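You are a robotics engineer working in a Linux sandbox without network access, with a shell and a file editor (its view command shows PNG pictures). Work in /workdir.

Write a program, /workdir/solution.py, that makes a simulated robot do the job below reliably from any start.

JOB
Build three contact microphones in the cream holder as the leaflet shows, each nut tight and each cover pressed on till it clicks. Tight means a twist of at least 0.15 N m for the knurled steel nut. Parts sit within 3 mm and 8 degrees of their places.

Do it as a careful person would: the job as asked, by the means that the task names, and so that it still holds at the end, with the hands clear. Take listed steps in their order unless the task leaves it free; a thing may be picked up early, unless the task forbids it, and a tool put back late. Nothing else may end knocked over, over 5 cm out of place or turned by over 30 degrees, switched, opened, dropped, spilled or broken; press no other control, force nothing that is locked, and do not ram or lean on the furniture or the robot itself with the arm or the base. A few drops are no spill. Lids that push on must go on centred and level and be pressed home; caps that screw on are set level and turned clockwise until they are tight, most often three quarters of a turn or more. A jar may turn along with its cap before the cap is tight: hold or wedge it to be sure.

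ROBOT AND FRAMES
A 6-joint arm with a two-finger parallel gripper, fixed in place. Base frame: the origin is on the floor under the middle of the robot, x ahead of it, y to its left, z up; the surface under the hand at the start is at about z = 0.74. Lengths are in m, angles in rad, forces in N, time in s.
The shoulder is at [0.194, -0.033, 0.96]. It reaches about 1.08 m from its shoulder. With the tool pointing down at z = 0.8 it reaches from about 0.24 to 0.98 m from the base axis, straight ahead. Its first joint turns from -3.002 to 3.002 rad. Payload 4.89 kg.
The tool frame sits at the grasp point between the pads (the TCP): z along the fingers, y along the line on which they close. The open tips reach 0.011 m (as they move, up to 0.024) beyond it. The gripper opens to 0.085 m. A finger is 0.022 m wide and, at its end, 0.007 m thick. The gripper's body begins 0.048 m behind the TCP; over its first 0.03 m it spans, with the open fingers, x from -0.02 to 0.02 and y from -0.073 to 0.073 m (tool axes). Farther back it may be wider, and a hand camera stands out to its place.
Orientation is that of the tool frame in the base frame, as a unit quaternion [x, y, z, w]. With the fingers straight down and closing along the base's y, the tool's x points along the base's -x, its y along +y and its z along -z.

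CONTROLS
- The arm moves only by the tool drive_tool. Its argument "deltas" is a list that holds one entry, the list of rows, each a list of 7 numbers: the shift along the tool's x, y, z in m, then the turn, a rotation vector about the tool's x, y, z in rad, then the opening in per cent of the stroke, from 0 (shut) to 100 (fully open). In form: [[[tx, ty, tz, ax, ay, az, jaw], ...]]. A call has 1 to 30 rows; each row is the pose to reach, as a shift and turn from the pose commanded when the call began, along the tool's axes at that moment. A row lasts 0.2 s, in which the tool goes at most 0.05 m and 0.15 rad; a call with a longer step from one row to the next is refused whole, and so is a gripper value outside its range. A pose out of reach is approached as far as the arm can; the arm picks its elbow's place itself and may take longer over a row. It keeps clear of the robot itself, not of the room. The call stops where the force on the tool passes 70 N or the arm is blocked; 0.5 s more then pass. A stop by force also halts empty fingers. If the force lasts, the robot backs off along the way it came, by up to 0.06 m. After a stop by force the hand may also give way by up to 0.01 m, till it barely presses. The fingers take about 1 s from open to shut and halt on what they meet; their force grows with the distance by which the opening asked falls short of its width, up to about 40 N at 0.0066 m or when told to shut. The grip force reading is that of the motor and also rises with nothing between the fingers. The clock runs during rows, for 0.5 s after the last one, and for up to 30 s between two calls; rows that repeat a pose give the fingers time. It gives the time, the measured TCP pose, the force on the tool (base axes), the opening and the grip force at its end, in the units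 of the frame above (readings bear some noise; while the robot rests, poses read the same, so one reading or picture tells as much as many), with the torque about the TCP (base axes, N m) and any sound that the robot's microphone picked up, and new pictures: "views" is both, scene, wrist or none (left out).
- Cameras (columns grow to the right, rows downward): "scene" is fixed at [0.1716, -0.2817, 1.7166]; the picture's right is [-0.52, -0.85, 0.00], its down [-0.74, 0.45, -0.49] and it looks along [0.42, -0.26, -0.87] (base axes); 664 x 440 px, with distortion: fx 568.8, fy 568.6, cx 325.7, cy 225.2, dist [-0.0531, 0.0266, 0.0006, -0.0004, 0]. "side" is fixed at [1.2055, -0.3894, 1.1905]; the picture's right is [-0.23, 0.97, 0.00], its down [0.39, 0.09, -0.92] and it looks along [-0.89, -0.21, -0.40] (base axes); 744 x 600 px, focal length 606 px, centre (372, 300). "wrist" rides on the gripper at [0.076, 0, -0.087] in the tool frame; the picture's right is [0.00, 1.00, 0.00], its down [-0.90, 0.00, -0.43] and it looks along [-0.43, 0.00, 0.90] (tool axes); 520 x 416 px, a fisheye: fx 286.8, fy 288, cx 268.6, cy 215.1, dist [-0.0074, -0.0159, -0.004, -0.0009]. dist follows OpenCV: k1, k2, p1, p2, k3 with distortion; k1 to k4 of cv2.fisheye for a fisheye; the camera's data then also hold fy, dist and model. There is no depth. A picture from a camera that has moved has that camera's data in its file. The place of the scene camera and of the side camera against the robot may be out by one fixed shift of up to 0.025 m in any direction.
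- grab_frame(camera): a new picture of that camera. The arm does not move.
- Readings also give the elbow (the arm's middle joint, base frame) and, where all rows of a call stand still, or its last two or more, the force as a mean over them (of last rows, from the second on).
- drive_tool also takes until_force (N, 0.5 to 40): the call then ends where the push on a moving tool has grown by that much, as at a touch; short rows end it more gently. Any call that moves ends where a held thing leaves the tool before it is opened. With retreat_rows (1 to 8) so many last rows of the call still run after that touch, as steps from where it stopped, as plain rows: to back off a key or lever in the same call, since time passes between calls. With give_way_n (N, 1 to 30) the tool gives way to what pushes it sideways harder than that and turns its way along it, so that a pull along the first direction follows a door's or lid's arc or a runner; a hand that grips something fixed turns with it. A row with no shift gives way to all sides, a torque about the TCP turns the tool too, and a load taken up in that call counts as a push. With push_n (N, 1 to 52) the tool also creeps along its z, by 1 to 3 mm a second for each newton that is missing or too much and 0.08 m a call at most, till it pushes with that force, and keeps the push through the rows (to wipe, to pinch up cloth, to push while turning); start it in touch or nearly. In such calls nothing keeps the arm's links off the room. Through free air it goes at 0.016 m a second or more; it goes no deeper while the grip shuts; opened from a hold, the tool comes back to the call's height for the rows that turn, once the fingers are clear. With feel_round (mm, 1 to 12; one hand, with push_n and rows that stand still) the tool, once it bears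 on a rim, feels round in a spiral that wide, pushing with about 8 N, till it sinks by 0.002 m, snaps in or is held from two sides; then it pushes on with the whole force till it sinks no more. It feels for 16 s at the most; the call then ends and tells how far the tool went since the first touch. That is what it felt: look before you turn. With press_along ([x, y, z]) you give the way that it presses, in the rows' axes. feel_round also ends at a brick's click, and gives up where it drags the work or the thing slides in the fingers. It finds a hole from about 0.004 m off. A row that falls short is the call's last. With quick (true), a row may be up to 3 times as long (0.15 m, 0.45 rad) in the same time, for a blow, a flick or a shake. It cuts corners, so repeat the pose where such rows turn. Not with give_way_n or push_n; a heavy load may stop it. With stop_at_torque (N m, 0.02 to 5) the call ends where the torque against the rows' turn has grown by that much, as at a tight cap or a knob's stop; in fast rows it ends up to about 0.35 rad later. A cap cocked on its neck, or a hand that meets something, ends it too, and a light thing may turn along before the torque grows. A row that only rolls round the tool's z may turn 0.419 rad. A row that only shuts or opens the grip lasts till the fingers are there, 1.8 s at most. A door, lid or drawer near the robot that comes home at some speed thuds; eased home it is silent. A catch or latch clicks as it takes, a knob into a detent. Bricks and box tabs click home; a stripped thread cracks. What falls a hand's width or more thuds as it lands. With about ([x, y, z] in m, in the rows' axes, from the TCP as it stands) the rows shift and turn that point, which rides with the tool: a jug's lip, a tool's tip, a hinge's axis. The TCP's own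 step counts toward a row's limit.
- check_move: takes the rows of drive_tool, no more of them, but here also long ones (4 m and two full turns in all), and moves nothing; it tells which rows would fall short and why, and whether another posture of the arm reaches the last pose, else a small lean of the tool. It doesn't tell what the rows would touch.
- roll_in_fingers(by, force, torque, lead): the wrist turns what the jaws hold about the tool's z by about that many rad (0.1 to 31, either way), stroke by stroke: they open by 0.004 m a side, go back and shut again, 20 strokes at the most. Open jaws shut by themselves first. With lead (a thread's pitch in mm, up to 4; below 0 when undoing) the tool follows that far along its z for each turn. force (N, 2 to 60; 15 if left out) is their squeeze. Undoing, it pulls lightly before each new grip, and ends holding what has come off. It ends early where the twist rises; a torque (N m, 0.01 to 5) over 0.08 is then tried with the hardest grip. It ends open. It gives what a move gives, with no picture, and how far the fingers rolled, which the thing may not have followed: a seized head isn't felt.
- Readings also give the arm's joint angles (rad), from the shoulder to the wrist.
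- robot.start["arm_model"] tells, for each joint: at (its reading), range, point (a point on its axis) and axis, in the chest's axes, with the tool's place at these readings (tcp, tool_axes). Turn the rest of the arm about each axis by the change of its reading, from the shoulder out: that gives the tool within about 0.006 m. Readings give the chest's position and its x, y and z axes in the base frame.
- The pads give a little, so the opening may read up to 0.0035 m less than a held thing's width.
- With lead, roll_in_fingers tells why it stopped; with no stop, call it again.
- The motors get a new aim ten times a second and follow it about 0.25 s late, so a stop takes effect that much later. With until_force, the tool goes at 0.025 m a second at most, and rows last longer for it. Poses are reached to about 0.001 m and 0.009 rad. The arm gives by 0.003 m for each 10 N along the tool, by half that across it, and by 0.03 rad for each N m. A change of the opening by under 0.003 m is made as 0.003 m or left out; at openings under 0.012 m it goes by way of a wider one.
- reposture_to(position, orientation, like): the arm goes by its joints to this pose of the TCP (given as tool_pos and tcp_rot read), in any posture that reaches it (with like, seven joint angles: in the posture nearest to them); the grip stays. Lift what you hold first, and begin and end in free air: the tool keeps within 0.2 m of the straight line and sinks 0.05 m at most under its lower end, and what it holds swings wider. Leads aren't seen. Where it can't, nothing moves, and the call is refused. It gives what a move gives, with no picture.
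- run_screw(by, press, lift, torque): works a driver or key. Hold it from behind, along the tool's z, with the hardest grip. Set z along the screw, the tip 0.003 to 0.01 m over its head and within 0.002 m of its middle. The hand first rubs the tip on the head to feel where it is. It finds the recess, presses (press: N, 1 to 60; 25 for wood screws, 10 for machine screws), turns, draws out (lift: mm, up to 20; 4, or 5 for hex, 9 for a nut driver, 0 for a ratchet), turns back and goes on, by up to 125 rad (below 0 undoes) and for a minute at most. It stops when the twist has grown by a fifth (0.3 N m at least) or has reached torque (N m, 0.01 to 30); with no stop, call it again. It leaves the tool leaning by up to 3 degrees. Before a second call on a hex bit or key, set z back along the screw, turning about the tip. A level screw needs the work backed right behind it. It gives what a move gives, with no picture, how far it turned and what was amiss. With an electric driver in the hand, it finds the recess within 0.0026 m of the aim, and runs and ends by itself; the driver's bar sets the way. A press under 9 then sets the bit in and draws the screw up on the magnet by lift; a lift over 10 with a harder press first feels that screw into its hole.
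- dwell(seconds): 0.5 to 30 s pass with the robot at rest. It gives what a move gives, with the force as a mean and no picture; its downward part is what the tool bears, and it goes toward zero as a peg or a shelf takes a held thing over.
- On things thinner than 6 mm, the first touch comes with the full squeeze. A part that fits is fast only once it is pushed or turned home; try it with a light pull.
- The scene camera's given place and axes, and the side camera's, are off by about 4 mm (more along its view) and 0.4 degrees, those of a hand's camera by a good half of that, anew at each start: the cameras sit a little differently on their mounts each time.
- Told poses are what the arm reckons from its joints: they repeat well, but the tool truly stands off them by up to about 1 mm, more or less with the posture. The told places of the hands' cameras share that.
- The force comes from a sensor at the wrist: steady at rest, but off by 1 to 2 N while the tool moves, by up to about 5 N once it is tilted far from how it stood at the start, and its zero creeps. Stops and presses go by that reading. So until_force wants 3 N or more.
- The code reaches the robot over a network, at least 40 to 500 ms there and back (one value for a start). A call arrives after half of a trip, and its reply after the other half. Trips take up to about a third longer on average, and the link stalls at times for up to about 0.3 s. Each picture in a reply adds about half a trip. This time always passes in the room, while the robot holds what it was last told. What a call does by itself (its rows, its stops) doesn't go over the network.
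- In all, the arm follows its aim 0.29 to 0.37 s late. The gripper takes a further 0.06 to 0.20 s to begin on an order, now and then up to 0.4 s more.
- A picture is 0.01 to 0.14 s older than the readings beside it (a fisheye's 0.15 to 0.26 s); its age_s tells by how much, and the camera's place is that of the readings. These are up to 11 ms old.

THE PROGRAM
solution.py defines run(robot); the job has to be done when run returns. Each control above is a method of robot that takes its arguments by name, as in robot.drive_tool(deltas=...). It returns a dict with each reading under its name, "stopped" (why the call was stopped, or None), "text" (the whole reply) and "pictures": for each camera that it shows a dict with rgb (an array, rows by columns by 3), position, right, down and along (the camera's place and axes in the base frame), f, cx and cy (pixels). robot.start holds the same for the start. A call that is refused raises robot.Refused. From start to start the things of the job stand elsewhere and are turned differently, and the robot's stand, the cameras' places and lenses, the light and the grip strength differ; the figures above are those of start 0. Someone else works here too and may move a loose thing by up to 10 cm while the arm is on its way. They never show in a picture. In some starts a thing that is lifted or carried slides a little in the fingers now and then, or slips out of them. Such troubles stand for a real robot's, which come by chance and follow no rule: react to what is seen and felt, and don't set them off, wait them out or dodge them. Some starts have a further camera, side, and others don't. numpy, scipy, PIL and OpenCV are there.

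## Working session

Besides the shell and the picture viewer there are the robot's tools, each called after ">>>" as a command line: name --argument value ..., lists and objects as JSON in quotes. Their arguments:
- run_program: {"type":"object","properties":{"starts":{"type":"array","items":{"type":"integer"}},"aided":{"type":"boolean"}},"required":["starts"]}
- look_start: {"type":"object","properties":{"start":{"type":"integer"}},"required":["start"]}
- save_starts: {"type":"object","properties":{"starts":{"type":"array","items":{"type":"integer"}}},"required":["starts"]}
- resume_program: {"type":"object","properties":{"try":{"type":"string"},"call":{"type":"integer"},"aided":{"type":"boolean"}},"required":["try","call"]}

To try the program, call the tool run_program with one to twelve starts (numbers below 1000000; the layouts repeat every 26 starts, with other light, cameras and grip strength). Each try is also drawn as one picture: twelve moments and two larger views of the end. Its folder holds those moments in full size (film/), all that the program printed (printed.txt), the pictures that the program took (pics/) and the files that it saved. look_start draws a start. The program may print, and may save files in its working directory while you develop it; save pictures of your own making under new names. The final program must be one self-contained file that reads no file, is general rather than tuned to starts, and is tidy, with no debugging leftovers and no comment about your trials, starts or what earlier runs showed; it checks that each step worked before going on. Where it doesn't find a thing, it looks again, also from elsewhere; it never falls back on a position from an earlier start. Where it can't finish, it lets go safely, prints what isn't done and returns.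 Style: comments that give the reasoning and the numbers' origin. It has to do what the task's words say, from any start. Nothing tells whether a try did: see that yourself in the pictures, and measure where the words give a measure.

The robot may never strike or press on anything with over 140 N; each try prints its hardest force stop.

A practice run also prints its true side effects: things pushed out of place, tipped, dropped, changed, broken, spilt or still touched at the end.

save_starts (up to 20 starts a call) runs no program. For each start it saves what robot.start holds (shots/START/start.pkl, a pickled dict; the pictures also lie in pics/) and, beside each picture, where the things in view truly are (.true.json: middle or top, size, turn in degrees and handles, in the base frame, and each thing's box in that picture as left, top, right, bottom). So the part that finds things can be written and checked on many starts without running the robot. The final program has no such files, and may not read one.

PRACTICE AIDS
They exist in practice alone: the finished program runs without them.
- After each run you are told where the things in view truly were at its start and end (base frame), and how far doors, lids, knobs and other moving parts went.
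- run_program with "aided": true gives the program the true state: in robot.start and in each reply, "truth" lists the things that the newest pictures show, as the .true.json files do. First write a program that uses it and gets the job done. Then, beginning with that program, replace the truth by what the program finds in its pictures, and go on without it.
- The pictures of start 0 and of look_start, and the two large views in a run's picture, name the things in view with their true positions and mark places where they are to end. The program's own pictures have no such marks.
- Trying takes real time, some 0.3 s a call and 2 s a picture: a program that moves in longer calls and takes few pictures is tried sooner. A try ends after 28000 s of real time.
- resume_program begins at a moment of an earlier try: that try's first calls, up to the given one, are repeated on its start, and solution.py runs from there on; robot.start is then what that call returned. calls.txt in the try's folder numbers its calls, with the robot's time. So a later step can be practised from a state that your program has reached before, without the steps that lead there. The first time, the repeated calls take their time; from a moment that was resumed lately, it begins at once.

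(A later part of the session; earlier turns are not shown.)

View /workdir/tmp/a.png

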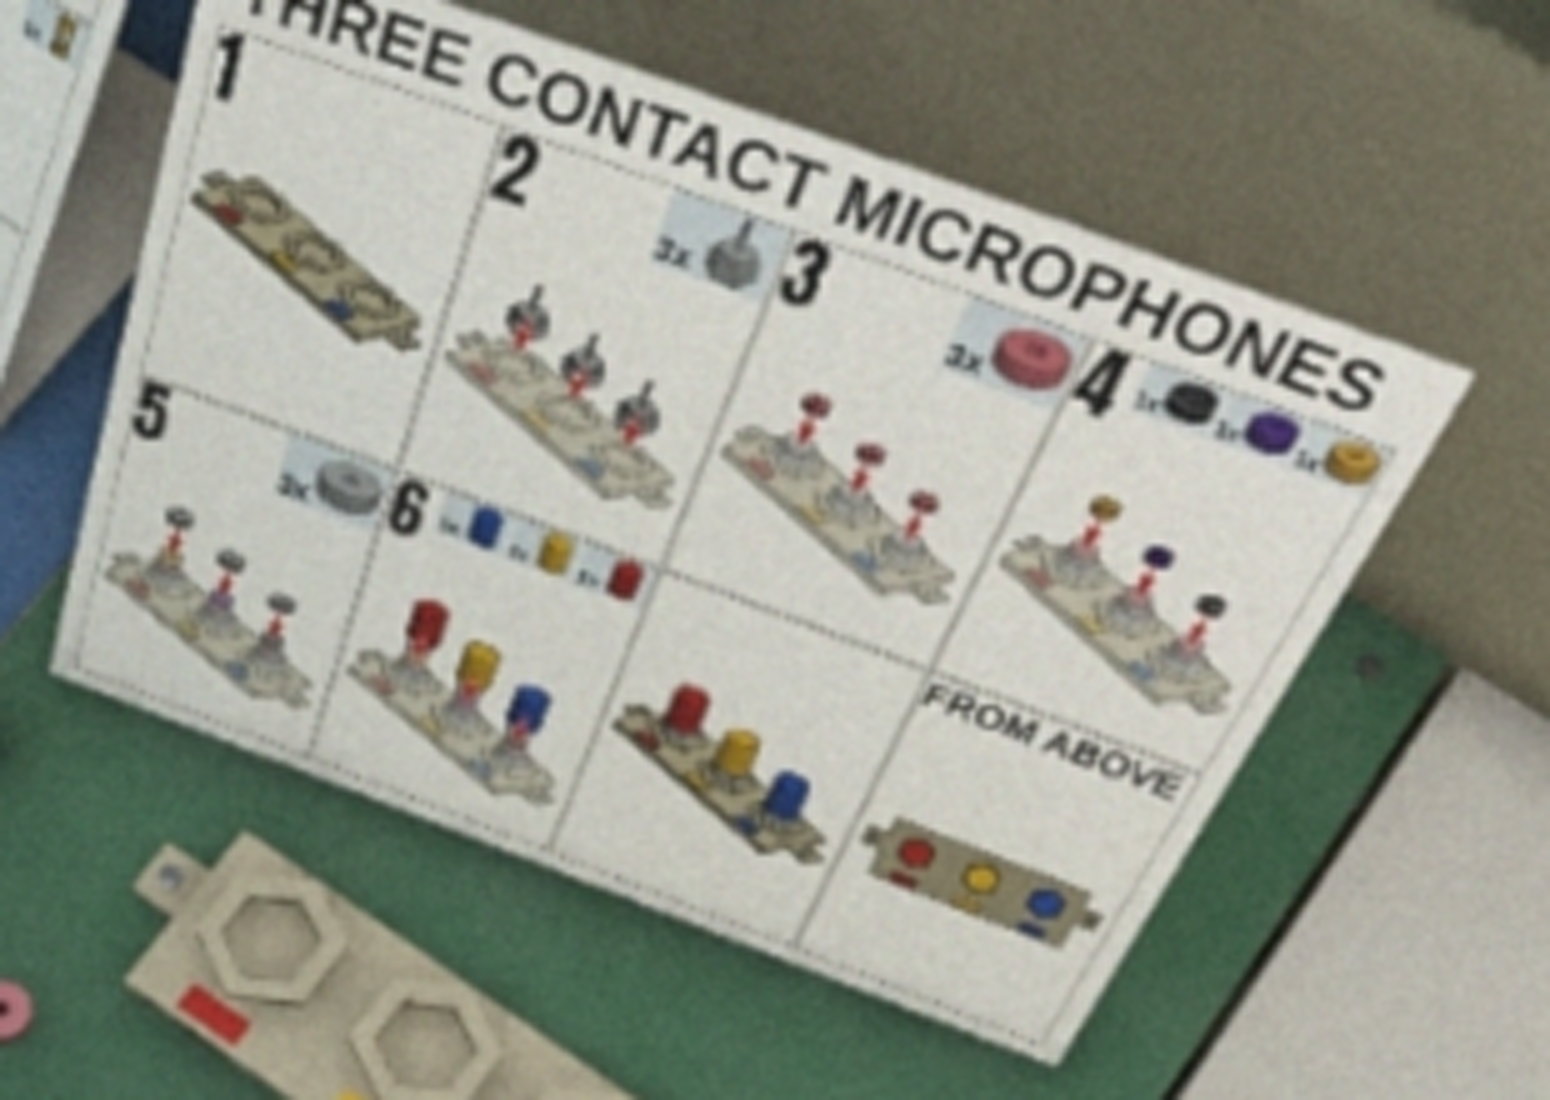

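View /workdir/tmp/m0.png

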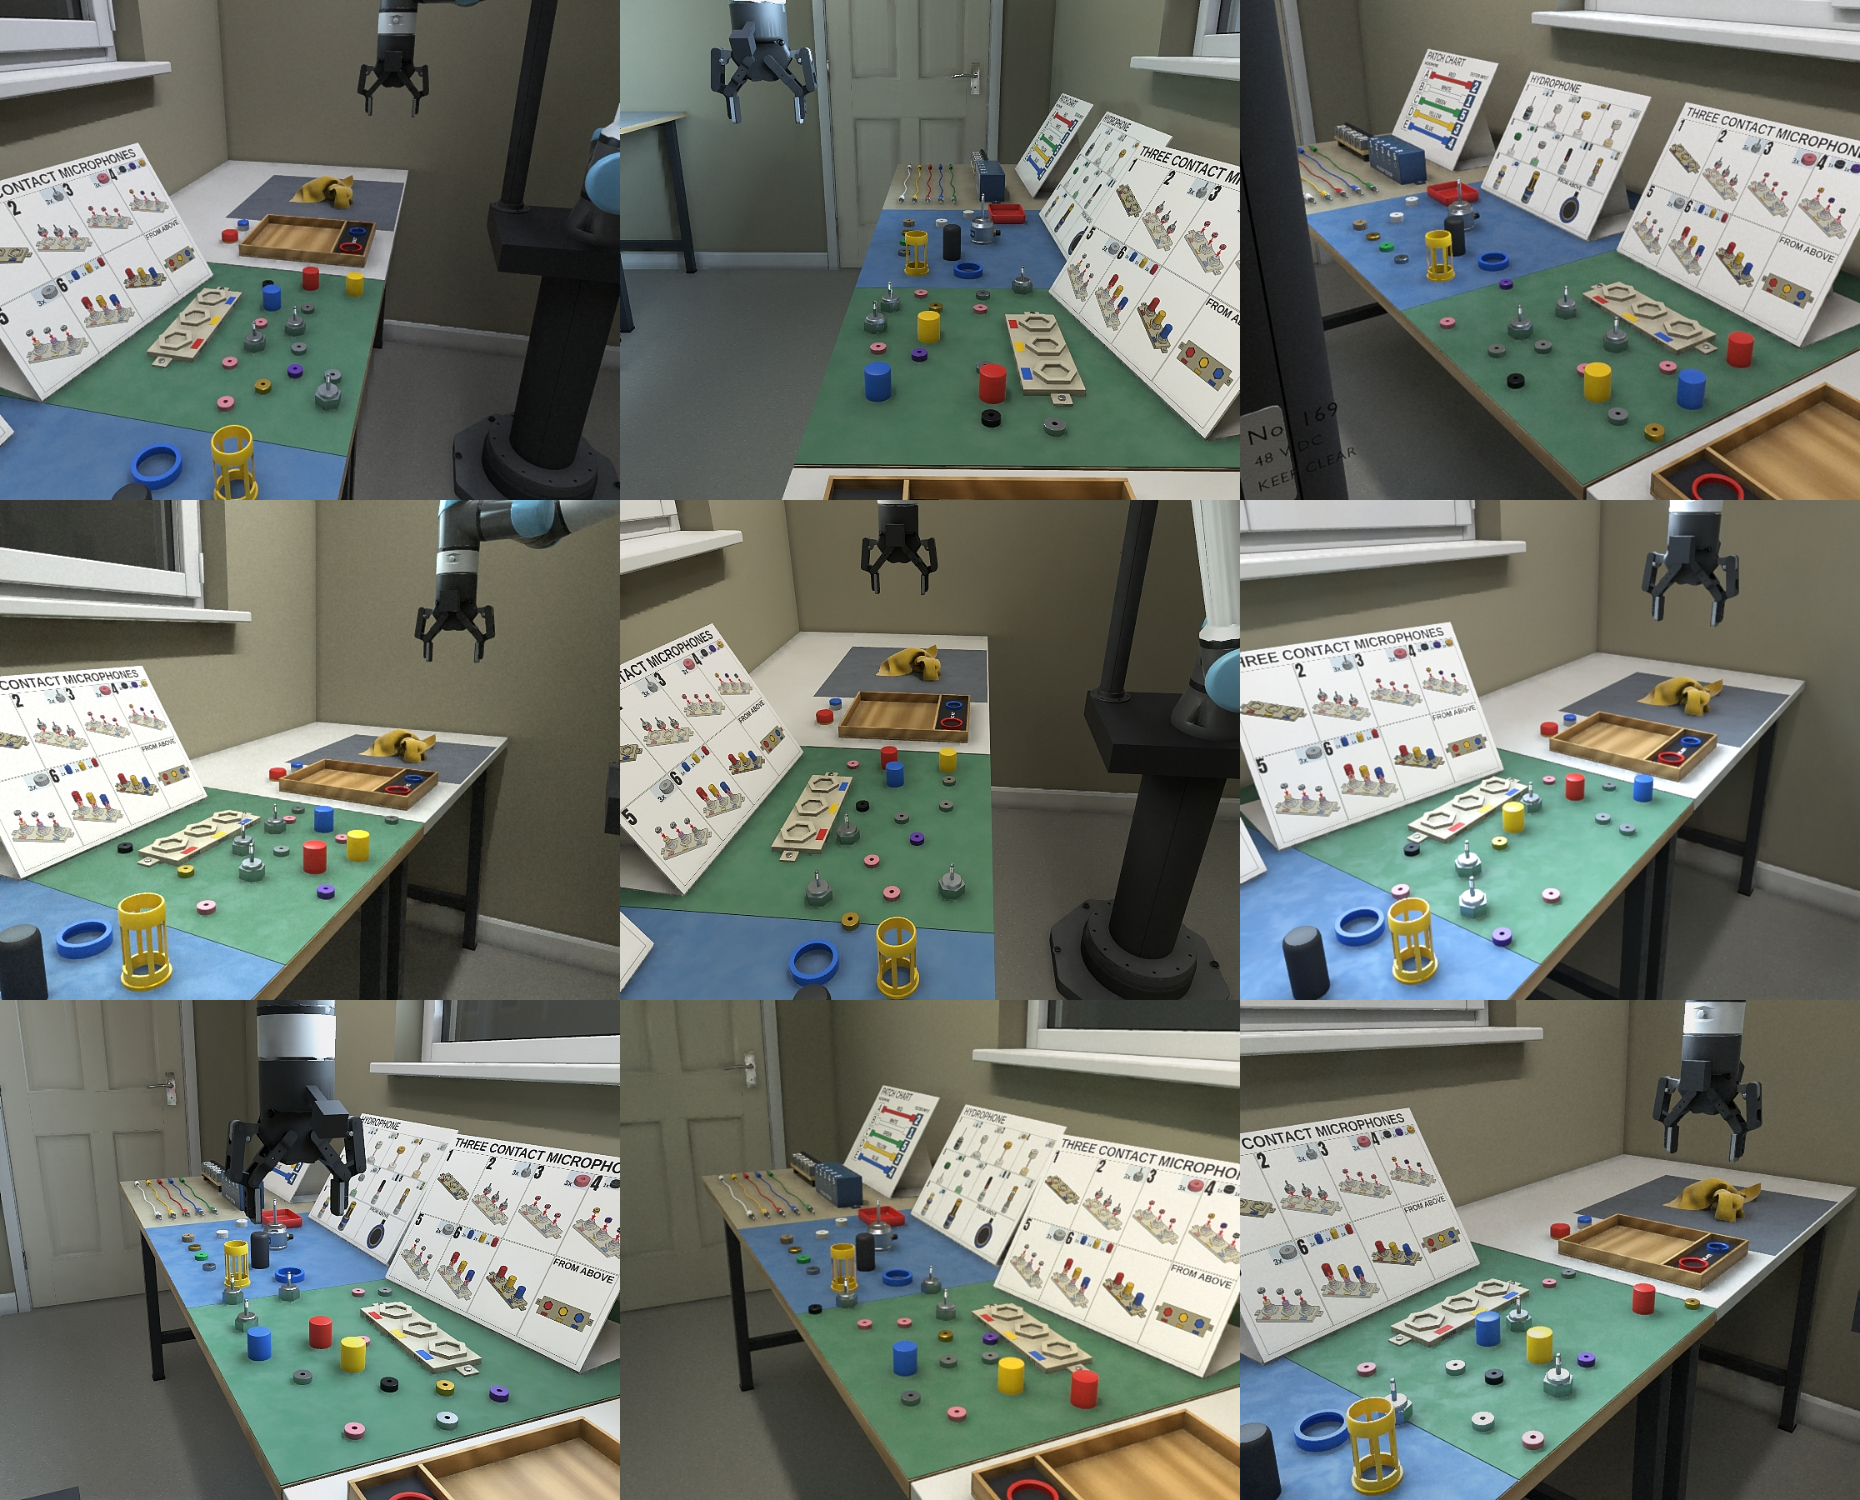

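>>> look_start --start 1

```text
clock: 0.0
tool_pos: [0.4824, -0.398, 1.0605]
tcp_rot: [0.0, 1.0, 0.0, 0.0]
force: [0.0, 0.0, 0.0]
wrist_torque: [0.0, 0.0, 0.0]
grip_width: 0.0851
grasp_force: 0.0
joint angles: [-0.988, 0.188, 0.0, 1.574, 1.765, 1.571, -0.988]
elbow: [0.11, -0.0629, 1.377]
chest position: [0.0001, 0.0, 0.9599]
chest axes: [[1.0, 0.0, 0.0], [0.0, 1.0, 0.0], [0.0, 0.0, 1.0]]
pictures: runs/003_start1/pics/000_scene.png, runs/003_start1/pics/000_wrist.png, runs/003_start1/pics/000_side.png
```

```bash
cd /workdir; python3 -c "
import cv2,numpy as np
ims=[cv2.resize(cv2.imread(f'shots/{i}/pics/000_side.png'),(620,500)) for i in range(9,18)]
cv2.imwrite(f'tmp/m0.png',np.vstack([np.hstack(ims[r*3:r*3+3]) for r in range(3)]))
ims=[cv2.imread(f'shots/{i}/pics/000_scene.png') for i in range(18,27)]
cv2.imwrite(f'tmp/m1.png',np.vstack([np.hstack(ims[r*3:r*3+3]) for r in range(3)]))
ims=[cv2.imread(f'shots/{i}/pics/000_wrist.png') for i in range(0,12)]
cv2.imwrite(f'tmp/m2.png',np.vstack([np.hstack(ims[r*4:r*4+4]) for r in range(3)]))
"
python3 - <<'E'
import pickle,numpy as np
from scipy.spatial.transform import Rotation as R
np.set_printoptions(precision=4,suppress=True,linewidth=200)
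for i in list(range(32))+[52,53]:
    d=pickle.load(open(f'/workdir/shots/{i}/start.pkl','rb'))
    w=d['pictures']['wrist'];Rt=R.from_quat(d['tcp_rot']).as_matrix()
    print(i,Rt.T@(w['position']-d['tool_pos']),Rt.T@w['along'],Rt.T@w['right'],w['f'],w['cx'],w['cy'],w['dist'],w['rgb'].shape,d['pictures']['scene']['position'])
E
```

```text
0 [ 0.0756  0.0005 -0.0872] [-0.4299 -0.0009  0.9028] [-0.0002  1.      0.0008] 286.8 268.6 215.1 [-0.0074 -0.0159 -0.004  -0.0009] (416, 520, 3) [ 0.1716 -0.2817  1.7166]
1 [ 0.0752  0.0003 -0.0872] [-0.4318  0.0004  0.902 ] [ 0.      1.     -0.0004] 286.8 268.6 215.1 [-0.0074 -0.0159 -0.004  -0.0009] (416, 520, 3) [ 0.2516 -0.4791  1.6981]
2 [ 0.0755  0.0003 -0.087 ] [-0.4303 -0.0002  0.9027] [-0.0007  1.     -0.0002] 286.8 268.6 215.1 [-0.0074 -0.0159 -0.004  -0.0009] (416, 520, 3) [ 0.4038 -0.4534  1.7591]
3 [ 0.0756  0.0005 -0.0871] [-0.4322  0.0007  0.9018] [-0.0014  1.     -0.0015] 286.8 268.6 215.1 [-0.0074 -0.0159 -0.004  -0.0009] (416, 520, 3) [ 0.4849 -0.39    1.7467]
4 [ 0.0756 -0.0001 -0.0872] [-0.4294  0.0007  0.9031] [0.0016 1.     0.0001] 286.8 268.6 215.1 [-0.0074 -0.0159 -0.004  -0.0009] (416, 520, 3) [ 0.3973 -0.43    1.715 ]
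5 [ 0.076   0.0003 -0.0872] [-0.4307  0.0001  0.9025] [0.0004 1.     0.0002] 286.8 268.6 215.1 [-0.0074 -0.0159 -0.004  -0.0009] (416, 520, 3) [ 0.4868 -0.4893  1.7067]
6 [ 0.0758  0.0004 -0.087 ] [-0.4296 -0.0007  0.903 ] [0.     1.     0.0008] 286.8 268.6 215.1 [-0.0074 -0.0159 -0.004  -0.0009] (416, 520, 3) [ 0.4857 -0.3897  1.6872]
7 [ 0.0758  0.0003 -0.0872] [-0.4312 -0.0004  0.9023] [-0.0006  1.      0.0001] 286.8 268.6 215.1 [-0.0074 -0.0159 -0.004  -0.0009] (416, 520, 3) [ 0.5262 -0.4221  1.8152]
8 [ 0.0758  0.0004 -0.087 ] [-0.4297  0.001   0.9029] [ 0.0002  1.     -0.001 ] 286.8 268.6 215.1 [-0.0074 -0.0159 -0.004  -0.0009] (416, 520, 3) [ 0.5343 -0.383   1.7027]
9 [ 0.0757 -0.0001 -0.0873] [-0.4319 -0.0021  0.9019] [-0.0014  1.      0.0017] 286.8 268.6 215.1 [-0.0074 -0.0159 -0.004  -0.0009] (416, 520, 3) [ 0.7471 -0.3311  1.7526]
10 [ 0.0761 -0.0002 -0.087 ] [-0.4315  0.0011  0.9021] [-0.0009  1.     -0.0017] 286.8 268.6 215.1 [-0.0074 -0.0159 -0.004  -0.0009] (416, 520, 3) [ 0.7912 -0.3649  1.7566]
11 [ 0.0755  0.0003 -0.0872] [-0.4294 -0.0002  0.9031] [0.0009 1.     0.0006] 286.8 268.6 215.1 [-0.0074 -0.0159 -0.004  -0.0009] (416, 520, 3) [ 0.5596 -0.337   1.6969]
12 [ 0.0756  0.0001 -0.0869] [-0.4302  0.0012  0.9027] [-0.0012  1.     -0.002 ] 286.8 268.6 215.1 [-0.0074 -0.0159 -0.004  -0.0009] (416, 520, 3) [ 0.2762 -0.3951  1.7189]
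13 [ 0.076   0.0005 -0.0874] [-0.4302 -0.0013  0.9028] [-0.0011  1.      0.0009] 286.8 268.6 215.1 [-0.0074 -0.0159 -0.004  -0.0009] (416, 520, 3) [ 0.4896 -0.5331  1.6772]
14 [ 0.0757 -0.0004 -0.0871] [-0.4299  0.0006  0.9028] [ 0.0009  1.     -0.0002] 286.8 268.6 215.1 [-0.0074 -0.0159 -0.004  -0.0009] (416, 520, 3) [ 0.4509 -0.4037  1.7114]
15 [ 0.0761  0.0002 -0.0868] [-0.4302  0.      0.9027] [-0.0005  1.     -0.0002] 286.8 268.6 215.1 [-0.0074 -0.0159 -0.004  -0.0009] (416, 520, 3) [ 0.371  -0.3645  1.6676]
16 [ 0.0761 -0.0001 -0.0873] [-0.4292  0.0013  0.9032] [ 0.      1.     -0.0014] 286.8 268.6 215.1 [-0.0074 -0.0159 -0.004  -0.0009] (416, 520, 3) [ 0.6483 -0.376   1.7611]
17 [ 0.0755  0.0001 -0.0873] [-0.4308  0.      0.9025] [-0.0013  1.     -0.0006] 286.8 268.6 215.1 [-0.0074 -0.0159 -0.004  -0.0009] (416, 520, 3) [ 0.6361 -0.488   1.684 ]
18 [ 0.0763  0.0002 -0.0872] [-0.4328  0.0006  0.9015] [-0.0009  1.     -0.001 ] 286.8 268.6 215.1 [-0.0074 -0.0159 -0.004  -0.0009] (416, 520, 3) [ 0.3475 -0.356   1.6464]
19 [ 0.0757 -0.0001 -0.0872] [-0.4299 -0.0006  0.9028] [0.0001 1.     0.0007] 286.8 268.6 215.1 [-0.0074 -0.0159 -0.004  -0.0009] (416, 520, 3) [ 0.6305 -0.3937  1.7109]
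20 [ 0.0759 -0.0004 -0.0873] [-0.4316 -0.0018  0.9021] [-0.0004  1.      0.0018] 286.8 268.6 215.1 [-0.0074 -0.0159 -0.004  -0.0009] (416, 520, 3) [ 0.1047 -0.4405  1.7325]
21 [ 0.0762 -0.     -0.087 ] [-0.4318 -0.0016  0.9019] [0.0003 1.     0.0019] 286.8 268.6 215.1 [-0.0074 -0.0159 -0.004  -0.0009] (416, 520, 3) [ 0.456  -0.4595  1.7151]
22 [ 0.0752 -0.0001 -0.0868] [-0.4307  0.0001  0.9024] [-0.0006  1.     -0.0003] 286.8 268.6 215.1 [-0.0074 -0.0159 -0.004  -0.0009] (416, 520, 3) [ 0.3111 -0.3064  1.7581]
23 [ 0.0759  0.0001 -0.0872] [-0.4301 -0.002   0.9028] [-0.0001  1.      0.0021] 286.8 268.6 215.1 [-0.0074 -0.0159 -0.004  -0.0009] (416, 520, 3) [ 0.1235 -0.4439  1.6601]
24 [ 0.0757 -0.0002 -0.087 ] [-0.4309  0.0034  0.9024] [ 0.0027  1.     -0.0025] 286.8 268.6 215.1 [-0.0074 -0.0159 -0.004  -0.0009] (416, 520, 3) [ 0.6885 -0.1299  1.9911]
25 [ 0.0758  0.0005 -0.0869] [-0.4322  0.      0.9018] [-0.0015  1.     -0.0006] 286.8 268.6 215.1 [-0.0074 -0.0159 -0.004  -0.0009] (416, 520, 3) [ 0.6168 -0.4362  1.7084]
26 [ 0.0759  0.0004 -0.0869] [-0.4299  0.0002  0.9028] [-0.0006  1.     -0.0006] 286.8 268.6 215.1 [-0.0074 -0.0159 -0.004  -0.0009] (416, 520, 3) [ 0.7867 -0.403   1.6614]
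27 [ 0.0755 -0.0006 -0.0872] [-0.4311  0.0004  0.9024] [-0.0003  1.     -0.0007] 286.8 268.6 215.1 [-0.0074 -0.0159 -0.004  -0.0009] (416, 520, 3) [ 0.4127 -0.4389  1.7011]
28 [ 0.0755  0.0002 -0.0869] [-0.4312  0.0006  0.9022] [0.0014 1.     0.    ] 286.8 268.6 215.1 [-0.0074 -0.0159 -0.004  -0.0009] (416, 520, 3) [ 0.515  -0.5436  1.6987]
29 [ 0.0757  0.0004 -0.0872] [-0.4312 -0.0004  0.9023] [0.0002 1.     0.0005] 286.8 268.6 215.1 [-0.0074 -0.0159 -0.004  -0.0009] (416, 520, 3) [ 0.6159 -0.4846  1.738 ]
30 [ 0.0758 -0.0005 -0.0873] [-0.43   -0.0006  0.9028] [-0.0023  1.     -0.0005] 286.8 268.6 215.1 [-0.0074 -0.0159 -0.004  -0.0009] (416, 520, 3) [ 0.4177 -0.4707  1.6945]
31 [ 0.0759  0.     -0.0871] [-0.4297 -0.0004  0.9029] [0.0004 1.     0.0007] 286.8 268.6 215.1 [-0.0074 -0.0159 -0.004  -0.0009] (416, 520, 3) [ 0.1543 -0.5869  1.7374]
52 [ 0.0754  0.0002 -0.0872] [-0.4297  0.0024  0.9029] [ 0.      1.     -0.0027] 286.8 268.6 215.1 [-0.0074 -0.0159 -0.004  -0.0009] (416, 520, 3) [ 0.4809 -0.211   2.1004]
53 [ 0.0754 -0.0003 -0.0869] [-0.431  -0.0009  0.9024] [0.0004 1.     0.0011] 286.8 268.6 215.1 [-0.0074 -0.0159 -0.004  -0.0009] (416, 520, 3) [ 0.1367 -0.5666  1.6802]
```

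View /workdir/tmp/m1.png

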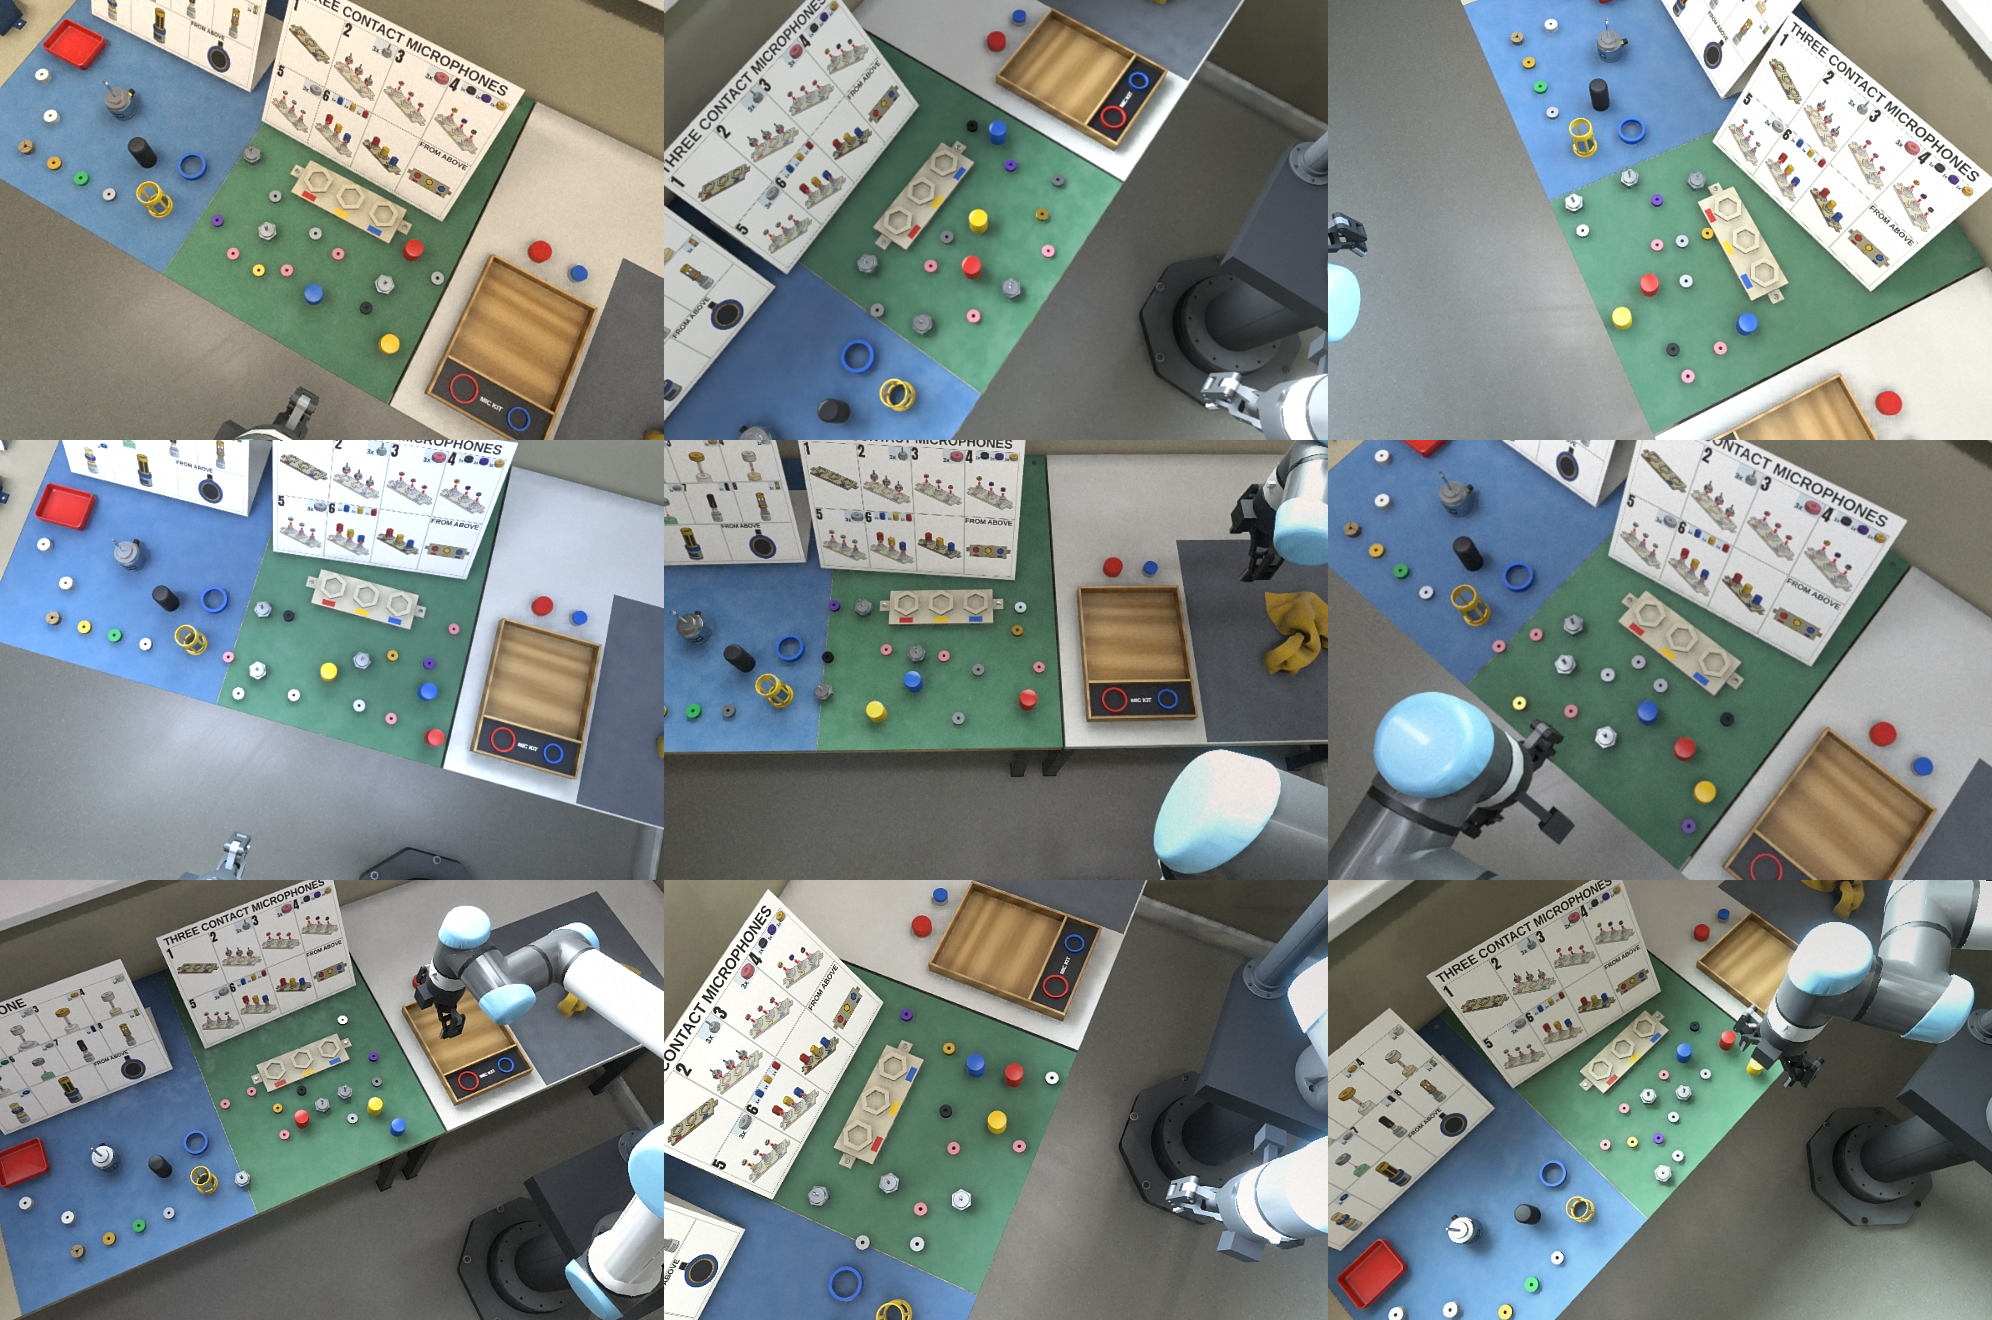

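View /workdir/tmp/m2.png

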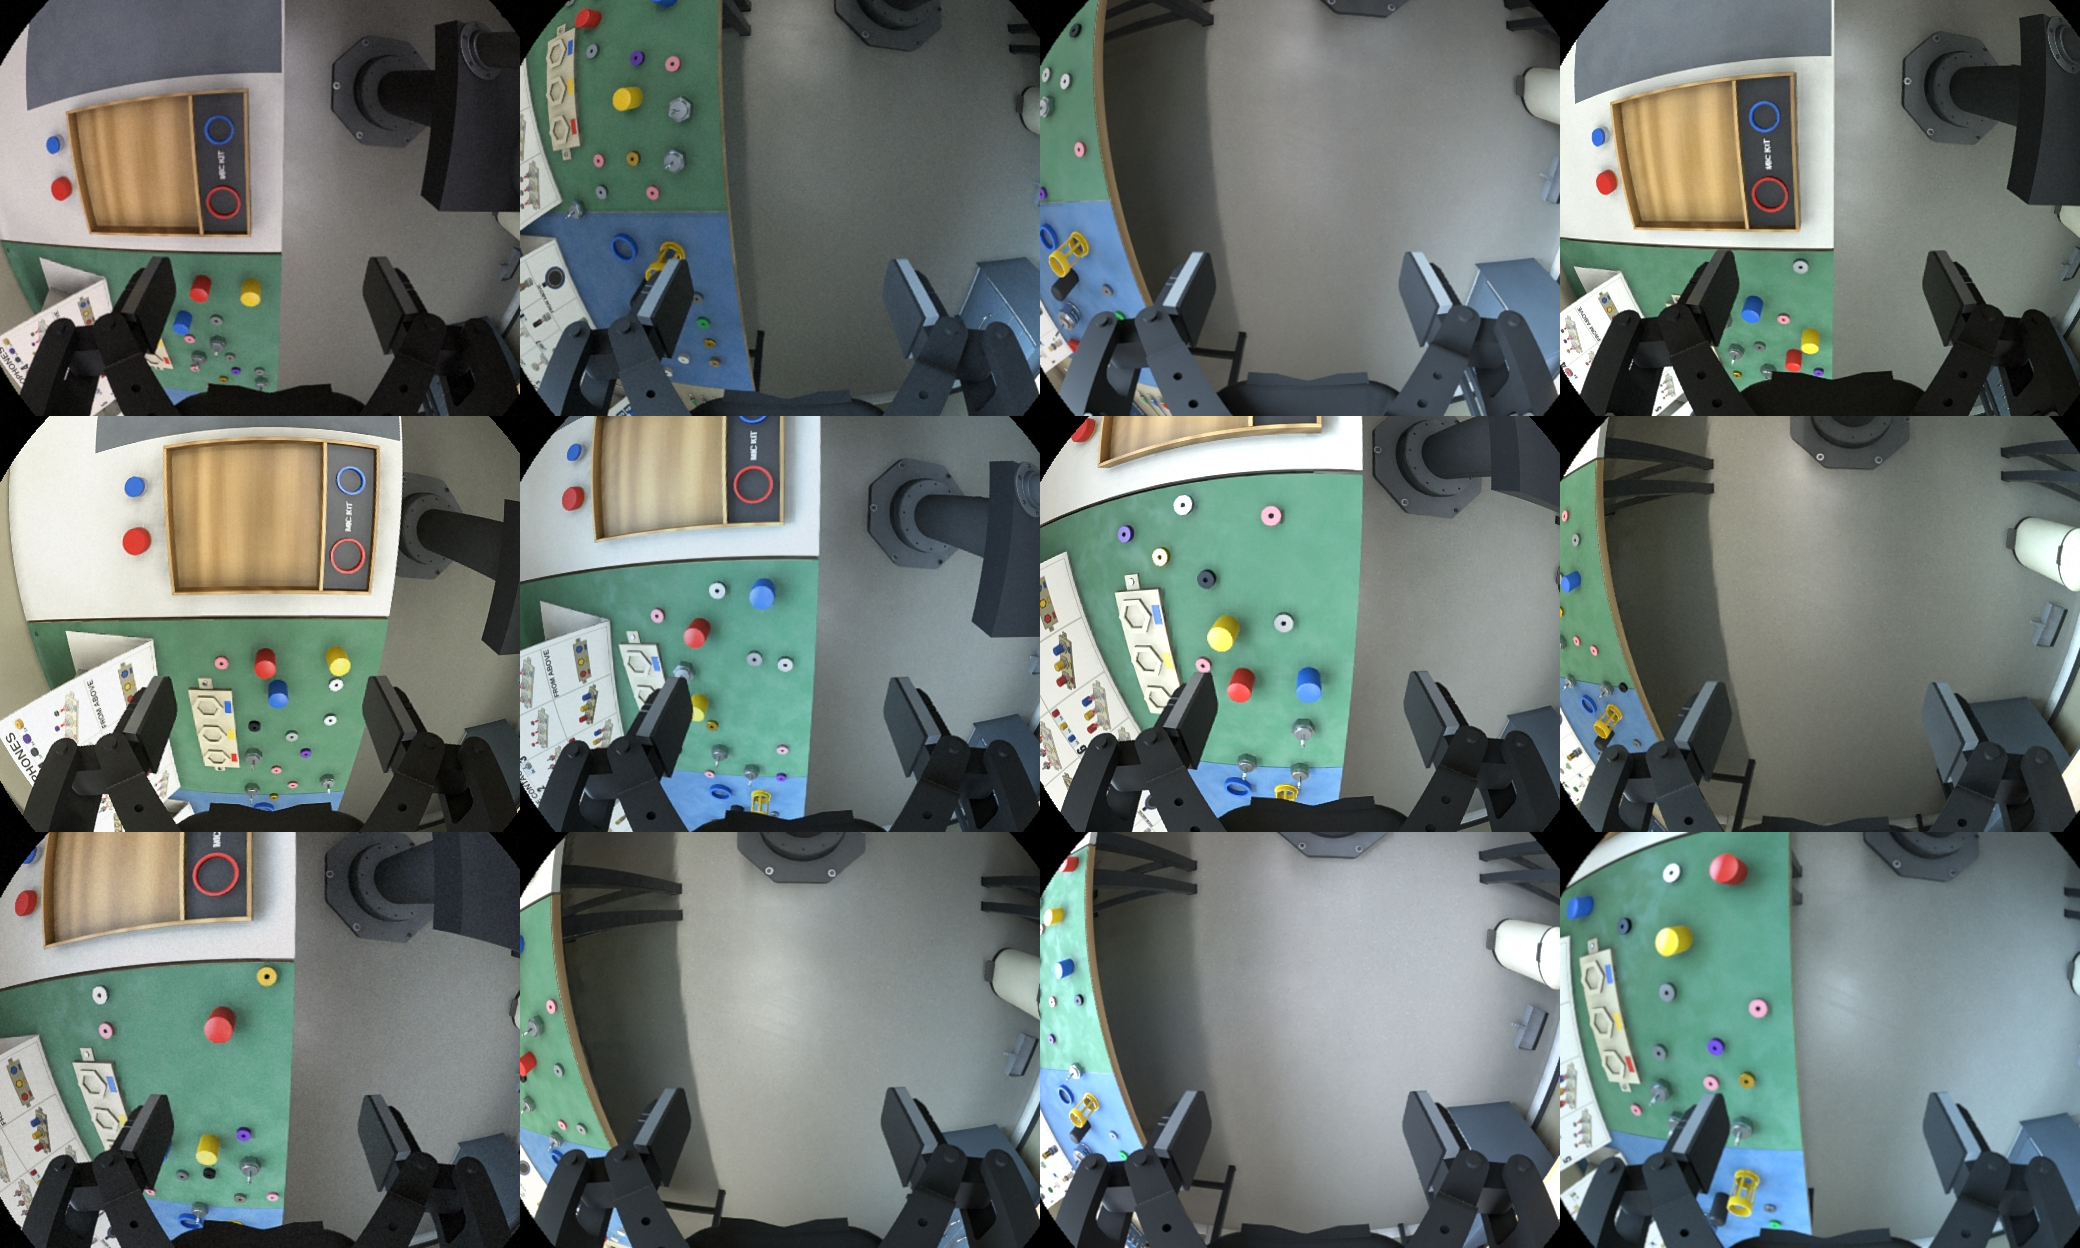

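View /workdir/runs/003_start1/pics/000_scene.png

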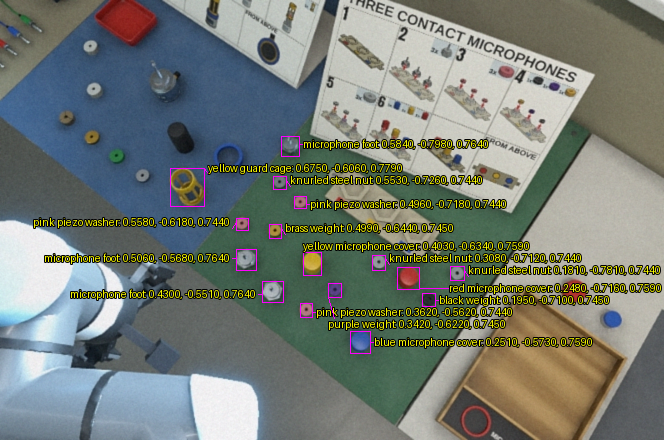

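```bash
cd /workdir; python3 -c "
import cv2
a=cv2.imread('shots/0/pics/000_side.png')[300:520,160:460]
cv2.imwrite('tmp/a.png',cv2.resize(a,None,fx=5,fy=5,interpolation=cv2.INTER_CUBIC))
"; ls -R runs; python3 - <<'E'
import json
for i in range(26):
    T={}
    for c in ('scene','wrist','side'):
        for t in json.load(open(f'/workdir/shots/{i}/pics/000_{c}.true.json'))['things']:
            T[(t['name'],tuple(t['centre']))]=t
    print(i,[(t['centre'],t['yaw'],t['size']) for t in T.values() if t['name']=='microphone foot'],set(t['tilt'] for t in T.values()))
E
```

```text
runs:
003_start1

runs/003_start1:
pics

runs/003_start1/pics:
000_scene.json
000_scene.png
000_side.json
000_side.png
000_wrist.json
000_wrist.png
0 [([0.493, -0.576, 0.764], 93.0, [0.032, 0.037, 0.048]), ([0.553, -0.627, 0.764], 100.0, [0.032, 0.037, 0.048]), ([0.656, -0.487, 0.764], 86.0, [0.032, 0.037, 0.048])] {0}
1 [([0.506, -0.568, 0.764], 91.0, [0.032, 0.037, 0.048]), ([0.43, -0.551, 0.764], -100.0, [0.032, 0.037, 0.048]), ([0.584, -0.798, 0.764], 42.0, [0.032, 0.037, 0.048])] {0}
2 [([0.474, -0.611, 0.764], 153.0, [0.032, 0.037, 0.048]), ([0.486, -0.702, 0.764], -128.0, [0.032, 0.037, 0.048]), ([0.367, -0.701, 0.764], -61.0, [0.032, 0.037, 0.048])] {0}
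3 [([0.526, -0.703, 0.764], -2.0, [0.032, 0.037, 0.048]), ([0.592, -0.641, 0.764], 108.0, [0.032, 0.037, 0.048]), ([0.426, -0.708, 0.764], -90.0, [0.032, 0.037, 0.048])] {0}
4 [([0.525, -0.504, 0.764], -7.0, [0.032, 0.037, 0.048]), ([0.555, -0.682, 0.764], -121.0, [0.032, 0.037, 0.048]), ([0.423, -0.673, 0.764], -114.0, [0.032, 0.037, 0.048])] {0}
5 [([0.512, -0.619, 0.764], 71.0, [0.032, 0.037, 0.048]), ([0.251, -0.713, 0.764], -134.0, [0.032, 0.037, 0.048]), ([0.45, -0.68, 0.764], -94.0, [0.032, 0.037, 0.048])] {0}
6 [([0.624, -0.571, 0.764], 93.0, [0.032, 0.037, 0.048]), ([0.645, -0.476, 0.764], -26.0, [0.032, 0.037, 0.048]), ([0.532, -0.468, 0.764], -123.0, [0.032, 0.037, 0.048])] {0}
7 [([0.698, -0.585, 0.764], 168.0, [0.032, 0.037, 0.048]), ([0.582, -0.716, 0.764], -175.0, [0.032, 0.037, 0.048]), ([0.694, -0.742, 0.764], -79.0, [0.032, 0.037, 0.048])] {0}
8 [([0.446, -0.598, 0.764], -89.0, [0.032, 0.037, 0.048]), ([0.545, -0.458, 0.764], -125.0, [0.032, 0.037, 0.048]), ([0.697, -0.57, 0.764], -72.0, [0.032, 0.037, 0.048])] {0}
9 [([0.473, -0.47, 0.764], -173.0, [0.032, 0.037, 0.048]), ([0.647, -0.608, 0.764], -47.0, [0.032, 0.037, 0.048]), ([0.735, -0.56, 0.764], 2.0, [0.032, 0.037, 0.048])] {0}
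10 [([0.737, -0.612, 0.764], -58.0, [0.032, 0.037, 0.048]), ([0.341, -0.667, 0.764], 8.0, [0.032, 0.037, 0.048]), ([0.726, -0.815, 0.764], 37.0, [0.032, 0.037, 0.048])] {0}
11 [([0.689, -0.486, 0.764], -94.0, [0.032, 0.037, 0.048]), ([0.688, -0.603, 0.764], 110.0, [0.032, 0.037, 0.048]), ([0.626, -0.614, 0.764], 91.0, [0.032, 0.037, 0.048])] {0}
12 [([0.63, -0.599, 0.764], 91.0, [0.032, 0.037, 0.048]), ([0.273, -0.528, 0.764], 33.0, [0.032, 0.037, 0.048]), ([0.299, -0.601, 0.764], 113.0, [0.032, 0.037, 0.048])] {0}
13 [([0.53, -0.656, 0.764], 25.0, [0.032, 0.037, 0.048]), ([0.436, -0.687, 0.764], 52.0, [0.032, 0.037, 0.048]), ([0.615, -0.785, 0.764], -170.0, [0.032, 0.037, 0.048])] {0}
14 [([0.623, -0.683, 0.764], 122.0, [0.032, 0.037, 0.048]), ([0.475, -0.445, 0.764], -95.0, [0.032, 0.037, 0.048]), ([0.455, -0.577, 0.764], 51.0, [0.032, 0.037, 0.048])] {0}
15 [([0.357, -0.606, 0.764], 150.0, [0.032, 0.037, 0.048]), ([0.53, -0.538, 0.764], -153.0, [0.032, 0.037, 0.048]), ([0.438, -0.571, 0.764], 70.0, [0.032, 0.037, 0.048])] {0}
16 [([0.594, -0.667, 0.764], -1.0, [0.032, 0.037, 0.048]), ([0.518, -0.59, 0.764], -99.0, [0.032, 0.037, 0.048]), ([0.654, -0.638, 0.764], -81.0, [0.032, 0.037, 0.048])] {0}
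17 [([0.628, -0.677, 0.764], 123.0, [0.032, 0.037, 0.048]), ([0.382, -0.565, 0.764], -160.0, [0.032, 0.037, 0.048]), ([0.711, -0.771, 0.764], 148.0, [0.032, 0.037, 0.048])] {0}
18 [([0.321, -0.58, 0.764], 45.0, [0.032, 0.037, 0.048]), ([0.562, -0.562, 0.764], 159.0, [0.032, 0.037, 0.048]), ([0.672, -0.684, 0.764], -153.0, [0.032, 0.037, 0.048])] {0}
19 [([0.557, -0.598, 0.764], -113.0, [0.032, 0.037, 0.048]), ([0.527, -0.745, 0.764], -36.0, [0.032, 0.037, 0.048]), ([0.417, -0.507, 0.764], -177.0, [0.032, 0.037, 0.048])] {0}
20 [([0.565, -0.488, 0.764], -171.0, [0.032, 0.037, 0.048]), ([0.505, -0.723, 0.764], -76.0, [0.032, 0.037, 0.048]), ([0.567, -0.607, 0.764], -122.0, [0.032, 0.037, 0.048])] {0}
21 [([0.43, -0.663, 0.764], 91.0, [0.032, 0.037, 0.048]), ([0.63, -0.585, 0.764], 20.0, [0.032, 0.037, 0.048]), ([0.658, -0.713, 0.764], 111.0, [0.032, 0.037, 0.048])] {0}
22 [([0.638, -0.611, 0.764], -161.0, [0.032, 0.037, 0.048]), ([0.455, -0.688, 0.764], 161.0, [0.032, 0.037, 0.048]), ([0.57, -0.793, 0.764], 52.0, [0.032, 0.037, 0.048])] {0}
23 [([0.47, -0.649, 0.764], 97.0, [0.032, 0.037, 0.048]), ([0.294, -0.534, 0.764], -93.0, [0.032, 0.037, 0.048]), ([0.431, -0.585, 0.764], 124.0, [0.032, 0.037, 0.048])] {0}
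24 [([0.51, -0.571, 0.764], 110.0, [0.032, 0.037, 0.048]), ([0.448, -0.579, 0.764], -32.0, [0.032, 0.037, 0.048]), ([0.747, -0.481, 0.764], 30.0, [0.032, 0.037, 0.048])] {0}
25 [([0.511, -0.534, 0.764], -125.0, [0.032, 0.037, 0.048]), ([0.603, -0.766, 0.764], 76.0, [0.032, 0.037, 0.048]), ([0.534, -0.662, 0.764], 105.0, [0.032, 0.037, 0.048])] {0}
```

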